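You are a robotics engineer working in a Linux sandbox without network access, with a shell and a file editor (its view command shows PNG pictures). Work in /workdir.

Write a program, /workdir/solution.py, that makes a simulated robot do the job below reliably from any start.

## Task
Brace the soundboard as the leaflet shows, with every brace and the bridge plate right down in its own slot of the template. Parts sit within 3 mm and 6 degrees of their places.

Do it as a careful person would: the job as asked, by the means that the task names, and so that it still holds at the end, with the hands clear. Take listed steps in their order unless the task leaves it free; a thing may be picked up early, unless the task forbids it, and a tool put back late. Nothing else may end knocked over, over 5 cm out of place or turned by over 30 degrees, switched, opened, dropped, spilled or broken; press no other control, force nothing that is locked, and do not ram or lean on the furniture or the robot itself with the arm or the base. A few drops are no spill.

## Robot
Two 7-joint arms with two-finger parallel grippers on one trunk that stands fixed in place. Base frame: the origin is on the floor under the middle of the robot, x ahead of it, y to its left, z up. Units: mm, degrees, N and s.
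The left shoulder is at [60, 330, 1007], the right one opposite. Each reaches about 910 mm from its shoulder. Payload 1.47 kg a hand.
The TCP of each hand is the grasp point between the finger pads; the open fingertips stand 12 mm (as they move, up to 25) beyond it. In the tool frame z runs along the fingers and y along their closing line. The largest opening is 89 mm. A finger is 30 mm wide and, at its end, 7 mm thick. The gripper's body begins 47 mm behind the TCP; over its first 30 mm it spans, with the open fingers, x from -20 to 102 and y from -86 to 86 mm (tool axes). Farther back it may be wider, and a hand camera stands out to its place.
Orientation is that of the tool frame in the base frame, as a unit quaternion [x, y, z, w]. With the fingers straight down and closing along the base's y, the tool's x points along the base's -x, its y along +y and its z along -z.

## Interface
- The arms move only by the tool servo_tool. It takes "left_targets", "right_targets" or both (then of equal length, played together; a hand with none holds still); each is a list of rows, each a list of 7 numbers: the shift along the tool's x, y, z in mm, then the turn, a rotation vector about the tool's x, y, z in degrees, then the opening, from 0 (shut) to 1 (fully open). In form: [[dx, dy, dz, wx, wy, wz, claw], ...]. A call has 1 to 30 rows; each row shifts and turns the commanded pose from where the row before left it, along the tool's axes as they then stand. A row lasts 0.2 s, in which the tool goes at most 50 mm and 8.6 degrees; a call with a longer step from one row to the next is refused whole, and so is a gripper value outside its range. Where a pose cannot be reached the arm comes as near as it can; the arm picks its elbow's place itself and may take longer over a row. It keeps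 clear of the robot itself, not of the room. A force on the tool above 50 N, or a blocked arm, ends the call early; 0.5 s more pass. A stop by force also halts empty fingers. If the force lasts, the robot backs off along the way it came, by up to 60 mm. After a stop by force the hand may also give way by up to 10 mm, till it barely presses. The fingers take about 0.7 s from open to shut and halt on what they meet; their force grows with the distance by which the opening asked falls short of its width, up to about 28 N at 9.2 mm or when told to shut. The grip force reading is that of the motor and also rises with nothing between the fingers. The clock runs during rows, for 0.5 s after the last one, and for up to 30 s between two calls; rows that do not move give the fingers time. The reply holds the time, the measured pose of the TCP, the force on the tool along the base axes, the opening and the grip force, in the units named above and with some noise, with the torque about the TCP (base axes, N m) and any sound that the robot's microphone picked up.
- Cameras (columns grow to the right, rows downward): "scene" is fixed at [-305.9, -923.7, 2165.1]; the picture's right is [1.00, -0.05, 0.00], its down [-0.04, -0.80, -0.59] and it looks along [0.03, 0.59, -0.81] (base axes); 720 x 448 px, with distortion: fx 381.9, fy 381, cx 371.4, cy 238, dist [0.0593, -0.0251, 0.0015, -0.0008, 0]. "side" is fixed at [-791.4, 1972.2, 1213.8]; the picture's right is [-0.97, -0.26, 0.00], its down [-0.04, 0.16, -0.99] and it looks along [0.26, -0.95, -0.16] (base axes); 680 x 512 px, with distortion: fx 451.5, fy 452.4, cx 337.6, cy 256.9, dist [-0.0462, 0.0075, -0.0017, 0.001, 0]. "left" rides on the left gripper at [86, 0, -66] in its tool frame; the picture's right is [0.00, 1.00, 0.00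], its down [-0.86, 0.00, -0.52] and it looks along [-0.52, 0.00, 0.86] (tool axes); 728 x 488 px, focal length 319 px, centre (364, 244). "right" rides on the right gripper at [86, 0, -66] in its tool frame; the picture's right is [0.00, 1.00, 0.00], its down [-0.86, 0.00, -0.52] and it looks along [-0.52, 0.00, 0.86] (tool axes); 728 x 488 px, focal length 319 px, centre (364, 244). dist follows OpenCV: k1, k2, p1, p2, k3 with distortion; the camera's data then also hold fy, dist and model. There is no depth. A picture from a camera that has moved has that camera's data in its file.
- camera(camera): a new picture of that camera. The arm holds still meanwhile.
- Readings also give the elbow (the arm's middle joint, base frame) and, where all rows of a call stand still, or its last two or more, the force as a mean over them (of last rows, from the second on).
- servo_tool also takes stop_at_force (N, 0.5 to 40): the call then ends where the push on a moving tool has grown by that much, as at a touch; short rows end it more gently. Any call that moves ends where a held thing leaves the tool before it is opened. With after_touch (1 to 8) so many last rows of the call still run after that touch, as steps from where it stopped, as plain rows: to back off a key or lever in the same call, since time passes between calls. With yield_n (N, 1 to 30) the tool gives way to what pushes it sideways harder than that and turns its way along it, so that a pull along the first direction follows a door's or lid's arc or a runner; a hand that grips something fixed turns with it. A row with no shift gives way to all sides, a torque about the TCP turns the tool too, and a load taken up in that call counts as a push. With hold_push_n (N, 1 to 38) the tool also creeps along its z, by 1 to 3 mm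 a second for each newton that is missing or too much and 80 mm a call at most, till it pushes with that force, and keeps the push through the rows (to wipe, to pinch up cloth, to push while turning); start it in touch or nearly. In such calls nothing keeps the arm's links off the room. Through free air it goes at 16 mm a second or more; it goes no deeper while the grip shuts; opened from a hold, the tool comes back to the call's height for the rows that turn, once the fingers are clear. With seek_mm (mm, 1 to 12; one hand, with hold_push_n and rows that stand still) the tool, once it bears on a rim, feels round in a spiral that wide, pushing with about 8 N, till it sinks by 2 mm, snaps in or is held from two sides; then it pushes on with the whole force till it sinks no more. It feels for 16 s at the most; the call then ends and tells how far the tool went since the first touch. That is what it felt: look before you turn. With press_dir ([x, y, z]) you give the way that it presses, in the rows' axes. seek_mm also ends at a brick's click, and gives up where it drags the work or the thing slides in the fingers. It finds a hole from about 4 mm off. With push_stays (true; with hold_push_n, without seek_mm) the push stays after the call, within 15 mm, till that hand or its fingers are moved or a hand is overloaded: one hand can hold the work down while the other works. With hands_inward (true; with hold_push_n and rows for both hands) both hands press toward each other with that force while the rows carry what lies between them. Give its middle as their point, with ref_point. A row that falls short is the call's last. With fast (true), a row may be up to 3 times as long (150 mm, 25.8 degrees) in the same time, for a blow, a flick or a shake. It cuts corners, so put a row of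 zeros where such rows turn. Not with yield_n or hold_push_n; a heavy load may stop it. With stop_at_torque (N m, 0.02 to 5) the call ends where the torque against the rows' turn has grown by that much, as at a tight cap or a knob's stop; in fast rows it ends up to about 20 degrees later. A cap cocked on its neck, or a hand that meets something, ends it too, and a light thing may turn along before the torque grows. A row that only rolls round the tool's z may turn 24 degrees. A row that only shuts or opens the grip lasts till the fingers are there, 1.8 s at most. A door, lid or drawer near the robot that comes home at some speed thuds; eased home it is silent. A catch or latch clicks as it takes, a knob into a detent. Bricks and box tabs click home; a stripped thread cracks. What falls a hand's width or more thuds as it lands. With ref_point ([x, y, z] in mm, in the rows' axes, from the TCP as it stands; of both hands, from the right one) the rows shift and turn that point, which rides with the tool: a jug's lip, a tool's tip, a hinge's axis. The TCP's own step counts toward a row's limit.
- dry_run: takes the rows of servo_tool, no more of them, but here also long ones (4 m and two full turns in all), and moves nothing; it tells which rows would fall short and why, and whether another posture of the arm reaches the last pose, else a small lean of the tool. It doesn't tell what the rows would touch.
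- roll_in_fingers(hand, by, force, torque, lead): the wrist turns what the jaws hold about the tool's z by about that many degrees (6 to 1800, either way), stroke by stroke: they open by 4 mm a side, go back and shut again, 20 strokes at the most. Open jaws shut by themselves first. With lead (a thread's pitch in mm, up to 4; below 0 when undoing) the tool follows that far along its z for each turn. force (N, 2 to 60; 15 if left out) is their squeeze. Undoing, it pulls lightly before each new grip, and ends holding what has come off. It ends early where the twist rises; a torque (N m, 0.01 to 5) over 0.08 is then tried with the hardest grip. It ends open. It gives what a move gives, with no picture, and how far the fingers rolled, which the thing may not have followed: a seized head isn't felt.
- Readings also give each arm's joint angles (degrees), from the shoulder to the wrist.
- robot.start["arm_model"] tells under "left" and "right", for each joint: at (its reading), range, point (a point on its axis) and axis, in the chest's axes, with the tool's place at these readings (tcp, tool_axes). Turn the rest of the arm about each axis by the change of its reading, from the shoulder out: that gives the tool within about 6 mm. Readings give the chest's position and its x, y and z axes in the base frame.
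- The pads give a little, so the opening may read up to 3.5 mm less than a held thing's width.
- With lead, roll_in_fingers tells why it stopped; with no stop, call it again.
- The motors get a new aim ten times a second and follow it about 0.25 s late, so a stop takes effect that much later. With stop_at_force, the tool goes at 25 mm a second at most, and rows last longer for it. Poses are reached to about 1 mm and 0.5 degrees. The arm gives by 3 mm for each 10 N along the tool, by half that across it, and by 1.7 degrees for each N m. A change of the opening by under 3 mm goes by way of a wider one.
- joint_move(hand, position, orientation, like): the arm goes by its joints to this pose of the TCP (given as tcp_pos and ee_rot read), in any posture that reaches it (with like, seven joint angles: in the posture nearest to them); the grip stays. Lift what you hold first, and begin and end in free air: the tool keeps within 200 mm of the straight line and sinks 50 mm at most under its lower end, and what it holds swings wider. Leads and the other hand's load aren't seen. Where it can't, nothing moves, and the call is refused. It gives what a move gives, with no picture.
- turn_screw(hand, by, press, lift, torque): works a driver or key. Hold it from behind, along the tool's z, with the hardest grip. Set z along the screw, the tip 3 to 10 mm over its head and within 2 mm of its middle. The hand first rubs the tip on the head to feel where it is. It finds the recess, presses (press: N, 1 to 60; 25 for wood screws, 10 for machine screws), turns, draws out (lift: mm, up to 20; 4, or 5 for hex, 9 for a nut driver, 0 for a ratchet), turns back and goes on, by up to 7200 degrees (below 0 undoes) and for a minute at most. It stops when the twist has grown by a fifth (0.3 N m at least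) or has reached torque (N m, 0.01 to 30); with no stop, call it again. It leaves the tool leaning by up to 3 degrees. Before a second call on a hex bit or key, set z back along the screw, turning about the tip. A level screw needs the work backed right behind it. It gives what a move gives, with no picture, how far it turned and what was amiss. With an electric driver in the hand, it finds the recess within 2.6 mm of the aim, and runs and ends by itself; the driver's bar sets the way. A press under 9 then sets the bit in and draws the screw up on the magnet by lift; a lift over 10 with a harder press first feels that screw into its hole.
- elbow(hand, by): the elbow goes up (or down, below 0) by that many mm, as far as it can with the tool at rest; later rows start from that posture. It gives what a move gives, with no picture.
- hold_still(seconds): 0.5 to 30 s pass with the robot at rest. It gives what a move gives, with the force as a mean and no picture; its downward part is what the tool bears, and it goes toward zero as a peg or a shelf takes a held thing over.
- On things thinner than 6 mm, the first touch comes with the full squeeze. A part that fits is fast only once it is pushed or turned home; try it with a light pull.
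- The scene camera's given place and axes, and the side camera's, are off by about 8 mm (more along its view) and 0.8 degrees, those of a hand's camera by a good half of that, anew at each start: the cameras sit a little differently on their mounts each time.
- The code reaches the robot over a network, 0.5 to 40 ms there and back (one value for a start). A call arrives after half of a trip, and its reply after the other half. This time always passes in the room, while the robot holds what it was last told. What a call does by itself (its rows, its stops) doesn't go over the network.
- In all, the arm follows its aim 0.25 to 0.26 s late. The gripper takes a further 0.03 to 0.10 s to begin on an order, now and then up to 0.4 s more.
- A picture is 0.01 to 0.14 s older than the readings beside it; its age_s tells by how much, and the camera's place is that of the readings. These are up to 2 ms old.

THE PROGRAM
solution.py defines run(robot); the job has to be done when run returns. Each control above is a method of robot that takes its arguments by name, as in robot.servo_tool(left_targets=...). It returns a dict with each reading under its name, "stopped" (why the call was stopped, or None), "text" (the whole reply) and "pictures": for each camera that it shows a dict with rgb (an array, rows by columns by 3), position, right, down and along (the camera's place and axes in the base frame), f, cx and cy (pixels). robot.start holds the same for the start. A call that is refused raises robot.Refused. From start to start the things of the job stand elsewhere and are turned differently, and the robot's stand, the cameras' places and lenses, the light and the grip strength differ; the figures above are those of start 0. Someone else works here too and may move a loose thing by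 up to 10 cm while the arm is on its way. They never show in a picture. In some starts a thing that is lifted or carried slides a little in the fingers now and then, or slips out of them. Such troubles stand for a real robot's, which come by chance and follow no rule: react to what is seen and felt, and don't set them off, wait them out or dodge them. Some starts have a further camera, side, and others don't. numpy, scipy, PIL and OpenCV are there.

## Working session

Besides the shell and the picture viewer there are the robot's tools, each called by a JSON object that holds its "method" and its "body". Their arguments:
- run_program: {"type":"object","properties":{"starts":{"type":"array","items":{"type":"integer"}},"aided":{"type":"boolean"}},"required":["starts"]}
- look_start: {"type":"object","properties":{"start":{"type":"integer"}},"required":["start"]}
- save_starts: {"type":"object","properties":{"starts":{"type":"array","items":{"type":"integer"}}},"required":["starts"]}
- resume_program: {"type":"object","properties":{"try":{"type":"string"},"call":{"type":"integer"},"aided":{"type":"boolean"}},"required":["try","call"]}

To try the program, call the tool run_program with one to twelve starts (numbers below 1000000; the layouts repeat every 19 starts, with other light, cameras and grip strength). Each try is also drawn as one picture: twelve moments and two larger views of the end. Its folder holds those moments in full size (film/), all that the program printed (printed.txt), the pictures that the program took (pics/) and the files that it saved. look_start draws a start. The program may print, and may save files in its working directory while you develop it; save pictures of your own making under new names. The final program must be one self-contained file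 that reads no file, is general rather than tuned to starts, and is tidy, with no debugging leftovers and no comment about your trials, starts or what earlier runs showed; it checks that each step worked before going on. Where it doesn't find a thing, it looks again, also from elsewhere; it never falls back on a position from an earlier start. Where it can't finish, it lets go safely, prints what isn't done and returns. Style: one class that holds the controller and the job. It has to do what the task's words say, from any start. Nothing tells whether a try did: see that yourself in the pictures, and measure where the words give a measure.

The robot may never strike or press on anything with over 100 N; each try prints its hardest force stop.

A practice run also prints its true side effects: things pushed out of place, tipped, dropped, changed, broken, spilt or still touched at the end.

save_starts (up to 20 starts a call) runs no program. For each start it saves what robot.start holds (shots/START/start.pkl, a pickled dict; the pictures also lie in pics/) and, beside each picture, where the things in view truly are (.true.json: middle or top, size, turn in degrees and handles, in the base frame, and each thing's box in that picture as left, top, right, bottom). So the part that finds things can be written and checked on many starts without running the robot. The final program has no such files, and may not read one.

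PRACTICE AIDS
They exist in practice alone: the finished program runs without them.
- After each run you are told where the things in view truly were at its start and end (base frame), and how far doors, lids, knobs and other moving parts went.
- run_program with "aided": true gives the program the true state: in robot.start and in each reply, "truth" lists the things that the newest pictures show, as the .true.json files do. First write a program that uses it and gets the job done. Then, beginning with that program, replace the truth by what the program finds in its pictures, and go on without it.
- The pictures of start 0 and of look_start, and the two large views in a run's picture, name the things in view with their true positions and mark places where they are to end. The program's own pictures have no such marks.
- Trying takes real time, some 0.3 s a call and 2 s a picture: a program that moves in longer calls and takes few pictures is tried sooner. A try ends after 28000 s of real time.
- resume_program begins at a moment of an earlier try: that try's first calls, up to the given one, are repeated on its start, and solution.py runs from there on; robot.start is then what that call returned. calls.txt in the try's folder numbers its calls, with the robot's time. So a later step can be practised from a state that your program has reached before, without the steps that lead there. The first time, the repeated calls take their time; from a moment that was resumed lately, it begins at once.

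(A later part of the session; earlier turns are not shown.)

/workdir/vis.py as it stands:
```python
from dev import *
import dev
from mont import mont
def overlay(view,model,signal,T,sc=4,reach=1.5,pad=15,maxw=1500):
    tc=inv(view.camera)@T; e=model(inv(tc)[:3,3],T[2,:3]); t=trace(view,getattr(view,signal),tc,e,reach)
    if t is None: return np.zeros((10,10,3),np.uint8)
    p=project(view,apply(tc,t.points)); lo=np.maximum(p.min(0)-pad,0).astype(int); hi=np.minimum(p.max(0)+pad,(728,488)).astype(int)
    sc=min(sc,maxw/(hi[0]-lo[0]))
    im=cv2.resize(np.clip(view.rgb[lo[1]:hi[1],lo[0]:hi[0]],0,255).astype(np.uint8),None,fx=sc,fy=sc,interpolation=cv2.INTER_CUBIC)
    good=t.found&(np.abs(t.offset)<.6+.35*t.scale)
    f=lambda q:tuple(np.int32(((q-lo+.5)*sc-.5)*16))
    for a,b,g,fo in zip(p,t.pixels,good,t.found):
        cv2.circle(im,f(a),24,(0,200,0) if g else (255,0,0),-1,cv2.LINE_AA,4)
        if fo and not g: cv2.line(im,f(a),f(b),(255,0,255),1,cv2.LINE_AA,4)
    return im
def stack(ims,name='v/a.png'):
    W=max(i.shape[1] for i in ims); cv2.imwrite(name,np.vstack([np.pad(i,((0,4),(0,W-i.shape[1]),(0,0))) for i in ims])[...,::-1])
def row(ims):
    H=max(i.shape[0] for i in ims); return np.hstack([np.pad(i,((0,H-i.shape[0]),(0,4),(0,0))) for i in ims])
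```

```bash
cd /workdir && sed -n 780,1101p core.py
```

```text
    # ---- Planning ----

    @staticmethod
    def grips(kind, quarters, offsets):
        """The ways to hold a part: the tool's pose in its frame, the width and depth of the hold, and a cost.

        On a brace that stands upright, the fingertips stay just clear of the template once it is seated.
        """
        frame, across, tall = underside(kind, quarters)
        for heading, offset, tilt in itertools.product((0, 180), offsets, (0, 6, 12, 18, 24, 30, 35, -6, -12, -18)):
            if kind == BRIDGING and quarters == 0 and abs(offset - NOTCH_AT) < 30:
                continue
            lowest = -3.5 - 0.1 * abs(tilt) if kind == PLATE else 1 if quarters % 2 else TEMPLATE + 1.5
            tips = (0.3 * tilt, 0, lowest + FINGER_HALF_WIDTH * np.sin(np.radians(abs(tilt))))
            tool = frame @ pose((offset, 0, 0), heading) @ tool_pose(tips, 0, tilt) @ pose((0, 0, -fingertip(across)))
            cost = abs(tilt) * (0.4 if tall > 14 else 1) + abs(offset) * (0.3 if kind == BRIDGING else 0.12)
            yield tool, across, tall - lowest, cost

    def clearance(self, tool, opening, skip):
        """The least distance of the fingers from the other parts and from the board."""
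        tip, half = fingertip(opening), opening / 2
        points = apply(tool, [(x, side * (half + y), tip - z) for x in (-15, -7, 0, 7, 15) for side in (-1, 1)
                              for y, z in ((0, 0), (FINGER_THICKNESS, 0), (FINGER_THICKNESS, 8), (14, 17))])
        others = [distance_to(part, points) for part in self.loose + self.placed if part is not skip]
        return np.min(others + [distance_to_board(points)])

    def effort(self, hand, tool):
        """A cost for working at a pose; infinite where the arm can't."""
        stretches, rolls = zip(*(self.strain(hand, raised(tool, up)) for up in (0, 60)))
        if max(stretches) > MAX_STRETCH:
            return np.inf
        failures = sum(other == hand and norm(untwist(inv(tool) @ at)) < 15 for other, at in self.failed)
        return (max(0, max(stretches) - 612) * 0.5 + max(0, MIN_STRETCH - min(stretches)) * 0.3
                + max(0, rolls[0] - 140) * 0.5 + max(0, rolls[0] - 165) * 2 + 30 * failures)

    def transfers(self, part, quarters, goals, hands=tuple(HANDS), offsets=None):
        """The ways for one hand to take a part to one of the goals, the cheapest first."""
        if offsets is None:
            limit = 16 if part.kind == PLATE else min(100, SIZES[part.kind][0] / 2 - 14)
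            offsets = np.linspace(-limit, limit, 2 * int(limit // 9) + 1)
        jobs = []
        for (grip, width, depth, cost), hand in itertools.product(self.grips(part.kind, quarters, offsets), hands):
            taking = self.effort(hand, part.pose @ grip)
            for goal in goals if taking < np.inf else ():
                swing = abs(wrap(heading_of(goal @ grip) - heading_of(part.pose @ grip)))
                total = cost + taking + self.effort(hand, goal @ grip) + 0.01 * swing
                if total < np.inf:
                    jobs.append(Record(part=part, hand=hand, grip=grip, width=width, depth=depth, goal=goal, cost=total))
        jobs = sorted(jobs, key=lambda job: job.cost)[:120]
        for job in jobs:
            room = min(self.clearance(at @ job.grip, job.width + 8, part) for at in (part.pose, job.goal))
            job.cost += 12 * max(0, 3 - room)
        return sorted(jobs, key=lambda job: job.cost)

    def handovers(self, part, goals):
        """The ways for one hand to pick up a brace from its side and for the other to take it over upright."""
        length, quarters = SIZES[part.kind][0], quarter_turns(part.pose)
        up = 2 - quarters
        middle = apply(inv(self.template["left"]), (self.shoulder["left"] + self.shoulder["right"]) / 2) + (460, 0, 0)
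        place = (min(middle[0], LEAFLET_X - 10 - length / 2), middle[1], HANDOVER_HEIGHT)
        offsets = np.arange(21, min(length / 2, 70), 12)
        for (giver, taker), yaw, end in itertools.product(itertools.permutations(HANDS), (0, -25, 25), (1, -1)):
            held = Record(kind=part.kind, pose=pose(place, yaw + (0 if up == HANDS[giver] else 180), roll=45 * up))
            firsts = self.transfers(part, quarters, [held.pose], [giver], end * offsets)
            seconds = self.transfers(held, 0, goals, [taker], -end * offsets) if firsts else []
            for first, second in itertools.product(firsts[:8], seconds[:8]):
                axis = [(0, 0, 15), (0, 0, -30)]
                if np.min(end * (apply(first.grip, axis) - apply(second.grip, axis))[:, 0]) > 41:
                    yield first, second

    @staticmethod
    def relay_spots(kind):
        """Flat, free places on the board's margin that both hands can reach."""
        length = SIZES[kind][0]
        spots = [(-175, -100, 90)] if length < 240 else []
        if length < 100:
            spots += [(-168, -35, 90), (-162, -35, 55), (-162, -35, 125)]
        return [pose((x, y, BOARD), yaw + turn) for x, y, yaw in spots for turn in (0, 180)]

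    def plans(self, part, goals):
        quarters = quarter_turns(part.pose)
        if quarters % 2:
            return list(self.handovers(part, goals))
        return [(job,) for job in self.transfers(part, 0, goals)[:6]] if quarters == 0 else []

    def choose(self, kind, slot):
        """The jobs that next bring a part of this kind to the slot, or to a relay spot on the way there."""
        goals = [slot] if kind in (NOTCHED, BRIDGING, PLATE) else [slot, slot @ pose(yaw=180)]
        parts = [part for part in self.loose if part.kind == kind]
        parts = [part for part in parts if on_board(part.pose[:3, 3])] or parts
        options = [(sum(job.cost for job in jobs), jobs) for part in parts for jobs in self.plans(part, goals)]
        if min((cost for cost, _ in options), default=np.inf) > 45:
            for spot in self.relay_spots(kind):
                onward = self.transfers(Record(kind=kind, pose=spot), 0, goals)
                options += [(sum(job.cost for job in jobs) + onward[0].cost + 35, jobs)
                            for part in parts if onward for jobs in self.plans(part, [spot])]
        for job in min(options, key=lambda option: option[0], default=(0, ()))[1]: dbg("plan", kind, job.hand, "cost", job.cost, "from", P(job.part.pose), "to", P(job.goal), "grip", P(job.grip))  # dbg
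        return min(options, key=lambda option: option[0], default=(0, None))[1]

    @staticmethod
    def route(job):
        """The tool's way from the part to above its goal; it keeps the part's ends away from the leaflet."""
        half = SIZES[job.part.kind][0] / 2
        sag = np.abs(job.part.pose[2, 0]) * half
        start = at_least(raised(job.part.pose, 20), CARRY_HEIGHT + sag)
        back = pose((min(0, LEAFLET_X - half - abs(job.grip[0, 3]) - start[0, 3]), 0, 0)) @ start
        return [at @ job.grip for at in (start, back, at_least(job.goal, CARRY_HEIGHT))]

    # ---- Handling ----

    def holds(self, job):
        return -4 < self.readings[job.hand + "_gripper_width"] - job.width < 1.5

    def grasp(self, job, approach, opening):
        """Brings the open fingers over the part and shuts them; tells whether they hold it."""
        hand, target = job.hand, job.part.pose @ job.grip
        self.move(hand, approach, opening=opening, step=8)
        self.move(hand, target, step=3, stop_at_force=5)
        if norm(self.tool(hand)[:3, 3] - target[:3, 3]) < job.depth - 1.5:
            self.set_fingers(hand, 0)
            x, _, z, _, pitch, _ = untwist(inv(target) @ self.tool(hand))
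            dbg("gripped", self.readings[hand + "_gripper_width"], self.readings[hand + "_grasp_force"], self.readings[hand + "_force"], "rel", untwist(inv(target) @ self.tool(hand)))  # dbg
            if self.holds(job):
                job.grip = job.grip @ twist((x, 0, z, 0, pitch, 0))
                return True
            self.set_fingers(hand, opening)
        dbg("GRASP FAILED", untwist(inv(target) @ self.tool(hand)), self.readings[hand + "_gripper_width"], self.readings["text"][-300:])  # dbg
        self.move(hand, approach, step=8)
        return False

    def take(self, job):
        """Checks that the way is in reach and that the part still lies where it was seen, then grips it."""
        hand, part = job.hand, job.part
        self.use(hand)
        hover = raised(part.pose @ job.grip, 60)
        way = [part.pose @ job.grip, *self.route(job), job.goal @ job.grip]
        if not (self.travel(hand, hover) and self.reachable(hand, *way)):
            self.settle_arm(hand, hover)
            if not (self.move(hand, hover) and self.reachable(hand, *way)):
                return False
        view = self.picture(hand)
        fresh = self.refine(part, [view])
        dbg("fresh", view.n, untwist(inv(part.pose) @ fresh.pose), fresh.support, fresh.count)  # dbg
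        if fresh.support < 0.55 or fresh.count < 12:
            dbg("NOT THERE")  # dbg
            return False
        part.pose = self.refine(Record(kind=part.kind, pose=fresh.pose), [view] + part.views).pose
        return self.grasp(job, raised(part.pose @ job.grip, 24), job.width + 10)

    def carry(self, job):
        """Lifts the part and brings it over its goal, or else back; tells whether it is still held."""
        hand, way = job.hand, self.route(job)
        self.move(hand, way[0], step=12)
        if self.holds(job) and not self.move(hand, *way[1:], step=22, turn=6) and self.holds(job):
            self.failed.append((hand, job.part.pose @ job.grip))
            self.settle_arm(hand, way[-1])
            if not self.move(hand, way[-1], step=22, turn=6) and self.holds(job):
                job.goal = job.part.pose
                if not self.move(hand, *way[1::-1], step=22, turn=6) and self.holds(job):
                    raise RuntimeError(f"the {hand} arm is stuck")
        return self.holds(job)

    def hand_over(self, first, second):
        """Has the other hand take the part out of the one that holds it."""
        second.part.pose = self.tool(first.hand) @ inv(first.grip)
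        target, opening = second.part.pose @ second.grip, second.width + 18
        self.travel(second.hand, target @ pose((0, 0, -80)), opening)
        if not (self.holds(first) and self.grasp(second, target @ pose((0, 0, -25)), opening)):
            self.move(second.hand, target @ pose((0, 0, -80)))
            self.park(second.hand)
            return False
        self.set_fingers(first.hand, first.width + 12)
        self.move(first.hand, self.tool(first.hand) @ pose((0, 0, -70)), step=15)
        self.park(first.hand)
        return True

    def press(self, job, offset, entry):
        """Lowers the part at an offset from its goal till it bears; gives the height at which it stays."""
        hand, target = job.hand, job.goal @ pose((*offset, 0)) @ job.grip
        height = self.tool(hand)[2, 3] - target[2, 3]
        lift = min(entry, height + 2)
        self.move(hand, raised(self.tool(hand), lift - height), raised(target, lift), raised(target, -3),
                  step=1.2, stop_at_force=8)
        dbg("touch", offset, self.tool(hand)[2, 3] - target[2, 3], untwist(inv(job.goal) @ self.tool(hand) @ inv(job.grip)), self.readings[hand + "_force"], self.readings[hand + "_ft_torque"])  # dbg
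        return self.tool(hand)[2, 3] - target[2, 3]

    def set_down(self, job, in_slot):
        """Lowers the part, feels for the way into its slot if it stays high, and lets go."""
        hand, kind = job.hand, job.part.kind
        entry = 22 if kind in (BRIDGING, PLATE) else 11
        self.move(hand, raised(job.goal @ job.grip, entry), step=6, stop_at_force=8)
        best, probes = np.zeros(2), iter(PROBES if in_slot and kind != PLATE else ())
        lowest = height = self.press(job, best, entry)
        while height > 1 and self.holds(job) and (probe := next(probes, None)):
            height = self.press(job, best + probe, entry)
            if height < lowest - 1.2:
                best, lowest, probes = best + probe, height, iter(PROBES)
        if height > lowest + 0.5:
            self.press(job, best, entry)
        self.set_fingers(hand, job.width + 8)
        self.move(hand, raised(self.tool(hand), 30), step=8)

    def rub_home(self, job, start):
        """Pushes the plate along and down into its slot with the shut fingers; tells whether it is down."""
        hand = job.hand
        touch = raised(job.grip, job.depth) @ pose((0, 0, fingertip(job.width) - fingertip(0)))
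        self.use(hand)
        self.travel(hand, raised(start @ touch, 45), 0)
        self.move(hand, raised(start @ touch, 6), step=8)
        self.move(hand, raised(start @ touch, -1.5), step=1.2, stop_at_force=10)
        shifts = ((0, 0), (1.5, 0), (0, 1.5), (-1.5, 0), (0, -1.5), (0, 0))
        self.move(hand, *[job.goal @ pose((*shift, -1.5)) @ touch for shift in shifts], step=1.2, turn=1)
        height = self.tool(hand)[2, 3] - (job.goal @ touch)[2, 3]
        dbg("rub", height, self.readings[hand + "_force"], self.readings[hand + "_gripper_width"])  # dbg
        self.move(hand, raised(self.tool(hand), 30), step=8)
        return height < 1.5

    def inspect(self, hand, kind, slot):
        """Looks from two sides whether a part is right down in its slot."""
        along = bearing(slot[:2, 0])
        heading = min((along, along + 180), key=lambda h: abs(wrap(h - heading_of(self.tool(hand)))))
        distance = 130 + 0.3 * SIZES[kind][0]
        views = [self.look(hand, slot[:3, 3], heading, distance, aside=side * 0.3 * distance) for side in (-1, 1)]
        dbg_truth(self, hand, slot[:3, 3])  # dbg
        return self.seated(kind, slot, views)

    def let_go(self, hand):
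        """Sets down whatever the hand holds, right where it is."""
        if self.opening[hand] == 0 and self.readings[hand + "_gripper_width"] > 3:
            here = self.tool(hand)
            self.move(hand, raised(here, BENCH + 25 - here[2, 3]), step=3, stop_at_force=5)
            self.set_fingers(hand, self.readings[hand + "_gripper_width"] + 10)
            self.move(hand, raised(self.tool(hand), 40), step=8)

    # ---- The job ----

    def attempt(self, jobs, slot):
        """Carries out a plan. Gives the job with which it ended, and the pose in which it left the part."""
        job = jobs[0]
        gap = untwist(inv(slot) @ job.part.pose)
        if job.part.kind == PLATE and norm(gap[:2]) < 12 and gap[2] < 5.5 and norm(gap[3:]) < 12:
            job.goal = slot
            return job, slot if self.rub_home(job, job.part.pose) else None
        if not self.take(job):
            self.failed.append((job.hand, job.part.pose @ job.grip))
            return job, None
        held = self.carry(job)
        if held and len(jobs) > 1 and job.goal is not job.part.pose:
            if self.hand_over(*jobs):
                job = jobs[1]
            else:
                self.failed.append((jobs[1].hand, jobs[1].part.pose @ jobs[1].grip))
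                job.part.pose, job.goal = job.goal, job.part.pose
            held = self.carry(job)
        if not held:
            dbg("LOST", (self.tool(job.hand) @ inv(job.grip))[:3, 3])  # dbg
            return job, None
        in_slot = norm(job.goal[:3, 3] - slot[:3, 3]) < 1
        self.set_down(job, in_slot)
        if in_slot and job.part.kind == PLATE and not self.rub_home(job, slot):
            return job, None
        return job, job.goal

    def fill(self, kind, slot):
        """Brings a part into a slot, seeking it anew whenever it isn't where it should be."""
        for _ in range(10):
            jobs = self.choose(kind, slot)
            if jobs is None:
                self.loose = [part for part in self.loose if part.kind != kind]
                if not self.search_everywhere(kind):
                    raise RuntimeError(f"no {kind} was found")
                continue
            self.loose = [part for part in self.loose if part is not jobs[0].part]
            job, left_at = self.attempt(jobs, slot)
            spot = (self.tool(job.hand) @ inv(job.grip))[:3, 3]
            if left_at is not None and norm(left_at[:3, 3] - slot[:3, 3]) > 1:
                self.loose.append(Record(kind=kind, pose=left_at, views=[]))
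            elif left_at is not None and self.inspect(job.hand, kind, slot):
                self.placed.append(Record(kind=kind, pose=slot, hand=job.hand))
                return
            elif not self.search(kind, spot):
                self.search_everywhere(kind)
        raise RuntimeError(f"the {kind} could not be set")

    def review(self):
        """Looks over the whole board and strikes off the parts that are not down in their slots."""
        views = self.views_around(np.array([0.0, 15, 0]), 270)
        amiss = [part for part in self.placed
                 if not (self.seated(part.kind, part.pose, views) or self.inspect(part.hand, part.kind, part.pose))]
        self.placed = [part for part in self.placed if all(part is not other for other in amiss)]
        for part in amiss:
            self.search(part.kind, part.pose[:3, 3])

    def open_slots(self):
        slots = [(kind, pose((x, y, 0), yaw)) for kind, x, y, yaw in SLOTS]
        return [(kind, slot) for kind, slot in slots if not any(np.allclose(slot, part.pose) for part in self.placed)]

    def run(self):
        try:
            self.find_template()
            for hand in ("right", "left"):
                self.calibrate(hand)
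                self.survey(hand)
            for _ in range(3):
                for kind, slot in self.open_slots():
                    dbg("=====", kind)  # dbg
                    self.fill(kind, slot)
                self.review()
                if not self.open_slots():
                    break
        except (RuntimeError, self.robot.Refused) as trouble:
            print("Stopped:", trouble)
            for hand in HANDS:
                self.let_go(hand)
        for hand in HANDS:
            self.park(hand)
        missing = [kind for kind, _ in self.open_slots()]
        print("Not set: " + ", ".join(missing) if missing else "All the parts are down in their slots.")


def run(robot):
    Bracer(robot).run()
```

```bash
cd /workdir && cat devtail.py build.py replay.py lg.sh pics.py ed.py; ls runs runs/*
```

```text
# ---------------- development harness ----------------
import pickle, traceback, time, os
np.set_printoptions(precision=2, suppress=True, linewidth=200)
_S = Record(calls=[], n=0, imgs=0, out=".", views={})
def _fmt(v):
    if isinstance(v, (float, np.floating)): return f"{v:.2f}"
    if isinstance(v, dict): return "{" + ", ".join(f"{k}: {_fmt(x)}" for k, x in v.items()) + "}"
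    return str(v)
def dbg(*a): print(f"[{len(_S.calls)}]", *map(_fmt, a))
def P(T): return np.r_[T[:3, 3], Rotation.from_matrix(T[:3, :3]).as_euler("ZYX", degrees=True)]
def dbg_picture(view):
    if getattr(_S, "keep", False): _S.views[len(_S.calls)] = view
    return len(_S.calls)
def dbg_truth(b, hand, near=None, kind=None):
    """True poses in the template's frame."""
    for t in b.readings.get("truth") or []:
        if isinstance(t, dict) and "centre" in t:
            c = apply(inv(b.template[hand]), t["centre"])
            if (near is None or norm(c - near) < 25) and kind in (None, t["name"]): dbg("   truth", t["name"], c, t["yaw"], t.get("tilt"), t.get("foot_top_z"))
def dbg_image(name, im):
    cv2.imwrite(os.path.join(_S.out, f"dbg_{len(_S.calls):03d}_{name}.png"), np.uint8(im))
class _Rec:
    def __init__(s, robot): s._r = robot; s.start = robot.start; s.Refused = robot.Refused
    def __getattr__(s, name):
        def call(**k):
            r = getattr(s._r, name)(**k)
            q = dict(r); q["pictures"] = {h: {**c, "rgb": cv2.imencode(".png", c["rgb"])[1]} for h, c in r.get("pictures", {}).items()}
            _S.calls.append((name, k, q)); return r
        return call
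_run = run
def run(robot):
    t0 = time.process_time()
    try: _run(_Rec(robot))
    except Exception: traceback.print_exc(); print(traceback.format_exc())
    finally:
        pickle.dump((robot.start, _S.calls), open("rec.pkl", "wb")); print("cpu", time.process_time() - t0, "calls", len(_S.calls))
import sys,re
src=open('core.py').read()
if len(sys.argv)>1 and sys.argv[1]=='final':
    out=''.join(l for l in src.splitlines(True) if not l.rstrip().endswith('# dbg'))
else:
    out=src+open('devtail.py').read()
    open('dev.py','w').write(out)
    for extra in sys.argv[1:]: out+=open(extra).read()
compile(out,'solution.py','exec')
open('solution.py','w').write(out)
import sys,pickle,cv2,importlib,numpy as np
class End(Exception): pass
class Fake:
    class Refused(Exception): pass
    def __init__(s,d,upto=None): s.start,s.calls=pickle.load(open(d+'/rec.pkl','rb')); s.i=0; s.upto=upto or len(s.calls)
    def __getattr__(s,name):
        def call(**k):
            import dev
            if s.i>=s.upto: raise End()
            n,k0,r=s.calls[s.i]
            if n!=name: print('DIVERGED at',s.i,n,name); raise End()
            s.i+=1; dev._S.calls.append(None)
            r=dict(r); r['pictures']={h:{**c,'rgb':cv2.imdecode(c['rgb'],1)} for h,c in r['pictures'].items()}
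            return r
        return call
def replay(d,upto=None,keep=False):
    import dev
    dev._S.calls.clear(); dev._S.out='v'; dev._S.keep=keep
    b=dev.Bracer(Fake(d,upto))
    try: b.run()
    except End: pass
    return b
if __name__=='__main__': replay(sys.argv[1],int(sys.argv[2]) if len(sys.argv)>2 else None)
#!/bin/bash
grep -v "\] move\|calib\|notch {\|\] bar \|\] plate \|fresh\|gripped\|=====" "$1/printed.txt" | cut -c1-${2:-170}
import sys,pickle,cv2
from mont import *
d=sys.argv[1]; start,calls=pickle.load(open(d+'/rec.pkl','rb'))
ns=[int(a) for a in sys.argv[2].split(',')]
ims=[cv2.imdecode(list(calls[n-1][2]['pictures'].values())[0]['rgb'],1) for n in ns]
cv2.imwrite('v/a.png',mont(ims,int(sys.argv[3]) if len(sys.argv)>3 else 2,float(sys.argv[4]) if len(sys.argv)>4 else 1.,ns)[...,::-1])
import re,sys
class Ed:
    def __init__(s,f='core.py'): s.f=f; s.t=open(f).read()
    def rep(s,a,b):
        assert s.t.count(a)==1,(s.t.count(a),a); s.t=s.t.replace(a,b)
    def span(s,name):
        m=re.search(r'^( *)(@[^\n]*\n *)?def '+name+r'\(',s.t,re.M); assert m,name
        ind=len(m.group(1)); rest=s.t[m.end():]
        e=re.search(r'\n\n+(?= {0,%d}\S)'%ind,rest); return m.start(),(m.end()+e.start()+1 if e else len(s.t))
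    def fn(s,name,new):
        a,b=s.span(name); s.t=s.t[:a]+new.strip('\n')+'\n'+s.t[b:]
    def after(s,name,new):
        a,b=s.span(name); top=not s.t[a:].startswith(' '); s.t=s.t[:b]+('\n\n' if top else '\n')+new.strip('\n')+'\n'+s.t[b:]
    def drop(s,name):
        a,b=s.span(name); s.t=s.t[:a]+s.t[b:].lstrip('\n')
    def save(s): open(s.f,'w').write(s.t)
runs:
002_start0
003_start0
004_start0
005_start0
006_start0
007_start1
007_start2
007_start3
007_start4

runs/002_start0:
calls.txt
film
film.png
log.pkl
pics
printed.txt
solution.py

runs/003_start0:
calls.txt
film
film.png
log.pkl
pics
printed.txt
solution.py

runs/004_start0:
calls.txt
film
film.png
pics
printed.txt
solution.py

runs/005_start0:
calls.txt
dbg_031_survey.png
dbg_062_survey.png
dbg_098_survey.png
dbg_111_survey.png
dbg_124_survey.png
dbg_137_survey.png
dbg_150_survey.png
dbg_163_survey.png
dbg_176_survey.png
dbg_189_survey.png
dbg_202_survey.png
dbg_215_survey.png
film
film.png
pics
printed.txt
rec.pkl
solution.py

runs/006_start0:
calls.txt
dbg_031_survey.png
dbg_062_survey.png
film
film.png
pics
printed.txt
rec.pkl
solution.py

runs/007_start1:
calls.txt
dbg_033_survey.png
dbg_064_survey.png
film
film.png
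pics
printed.txt
rec.pkl
solution.py

runs/007_start2:
calls.txt
dbg_033_survey.png
dbg_064_survey.png
film
film.png
pics
printed.txt
rec.pkl
solution.py

runs/007_start3:
calls.txt
dbg_033_survey.png
dbg_064_survey.png
film
film.png
pics
printed.txt
rec.pkl
solution.py

runs/007_start4:
calls.txt
dbg_033_survey.png
dbg_064_survey.png
film
film.png
pics
printed.txt
rec.pkl
solution.py
```

```bash
cd /workdir && python3 build.py && time python3 replay.py runs/007_start3 2>&1 | cut -c1-200 | tail -40; cat shots/0/*true.json 2>/dev/null | head -c 1500; ls shots/0 shots/0/pics
```

```text
[0] template left 0.54 [622.   12.  761.9   0.    0.    0. ] [616.8   15.25 767.44  -0.22   0.44  -0.09] 0.99 560
[1] move left [-129.11  594.75  249.56    0.45    0.11 -179.89] err [-0.1  -0.4  -0.1   0.11 -0.11 -0.23] F [-0.6, 0.6, 0.3] w 88.70 q7 -36.30 t 9.80 
DIVERGED at 1 servo_tool joint_move
shots/0:
pics
start.pkl

shots/0/pics:
000_left.json
000_left.png
000_left.true.json
000_right.json
000_right.png
000_right.true.json
000_scene.json
000_scene.png
000_scene.true.json
000_side.json
000_side.png
000_side.true.json
real	0m5.159s
user	0m4.652s
sys	0m0.374s
```

```bash
cd /workdir && head -c 2500 shots/0/pics/000_scene.true.json; echo; cat t5.py | head -60
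```

```text
{"time_s": 0.0, "things": [{"name": "notched brace", "centre": [626.0, 371.0, 748.0], "size": [356.0, 9.0, 17.0], "yaw": -2.0, "tilt": 0, "foot_top_z": [740.0, 757.0], "box": [505, 190, 545, 194]}, {"name": "bridging brace", "centre": [628.0, -217.0, 748.0], "size": [356.0, 9.0, 17.0], "yaw": -1.0, "tilt": 0, "foot_top_z": [740.0, 757.0], "box": [543, 292, 632, 299]}, {"name": "wide brace", "centre": [578.0, 431.0, 748.0], "size": [230.0, 13.0, 16.0], "yaw": -1.0, "tilt": 0, "foot_top_z": [740.0, 756.0], "box": [505, 182, 549, 186]}, {"name": "long tone bar", "centre": [590.0, 474.0, 748.0], "size": [205.0, 8.0, 16.0], "yaw": 0.0, "tilt": 0, "foot_top_z": [740.0, 756.0], "box": [507, 176, 537, 180]}, {"name": "short tone bar", "centre": [503.0, 595.0, 748.0], "size": [160.0, 8.0, 16.0], "yaw": -82.0, "tilt": 0, "foot_top_z": [740.0, 756.0], "box": [498, 152, 512, 174]}, {"name": "finger brace", "centre": [550.0, -277.0, 748.0], "size": [74.0, 8.0, 16.0], "yaw": -64.0, "tilt": 0, "foot_top_z": [740.0, 756.0], "box": [566, 302, 583, 318]}, {"name": "stub brace", "centre": [614.0, -262.0, 748.0], "size": [50.0, 8.0, 16.0], "yaw": -6.0, "tilt": 0, "foot_top_z": [740.0, 756.0], "box": [582, 304, 595, 307]}, {"name": "stub brace", "centre": [700.0, -265.0, 748.0], "size": [50.0, 8.0, 16.0], "yaw": 10.0, "tilt": 0, "foot_top_z": [740.0, 756.0], "box": [603, 303, 617, 308]}, {"name": "finger brace", "centre": [499.0, -376.0, 748.0], "size": [74.0, 8.0, 16.0], "yaw": -3.0, "tilt": 0, "foot_top_z": [740.0, 756.0], "box": [561, 331, 582, 335]}, {"name": "stub brace", "centre": [643.0, -349.0, 748.0], "size": [50.0, 8.0, 16.0], "yaw": -16.0, "tilt": 0, "foot_top_z": [740.0, 756.0], "box": [597, 322, 612, 329]}, {"name": "stub brace", "centre": [772.0, -291.0, 748.0], "size":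 [50.0, 8.0, 16.0], "yaw": 10.0, "tilt": 0, "foot_top_z": [740.0, 756.0], "box": [624, 307, 638, 314]}, {"name": "bridge plate", "centre": [661.0, -415.0, 755.0], "size": [40.0, 132.0, 3.0], "yaw": -98.0, "tilt": 0, "foot_top_z": [754.0, 757.0], "box": [599, 335, 635, 347]}]}
from vis import *; from replay import *
import io,contextlib
with contextlib.redirect_stdout(io.StringIO()): b=replay('runs/005_start0',62,True)
V=dev._S.views
ims=[]
for p in b.loose:
    if p.kind in ('wide brace',) and p.pose[1,3]>0:
        ims+=[overlay(v,functools.partial(outline_edges,p.kind),'warm',p.pose,5) for v in p.views]
T=pose((-9,-485,REST),-8)
ims.append(row([overlay(V[n],functools.partial(outline_edges,PLATE),'warm',T,2.5) for n in (22,25,28,31)]))
stack(ims)
```

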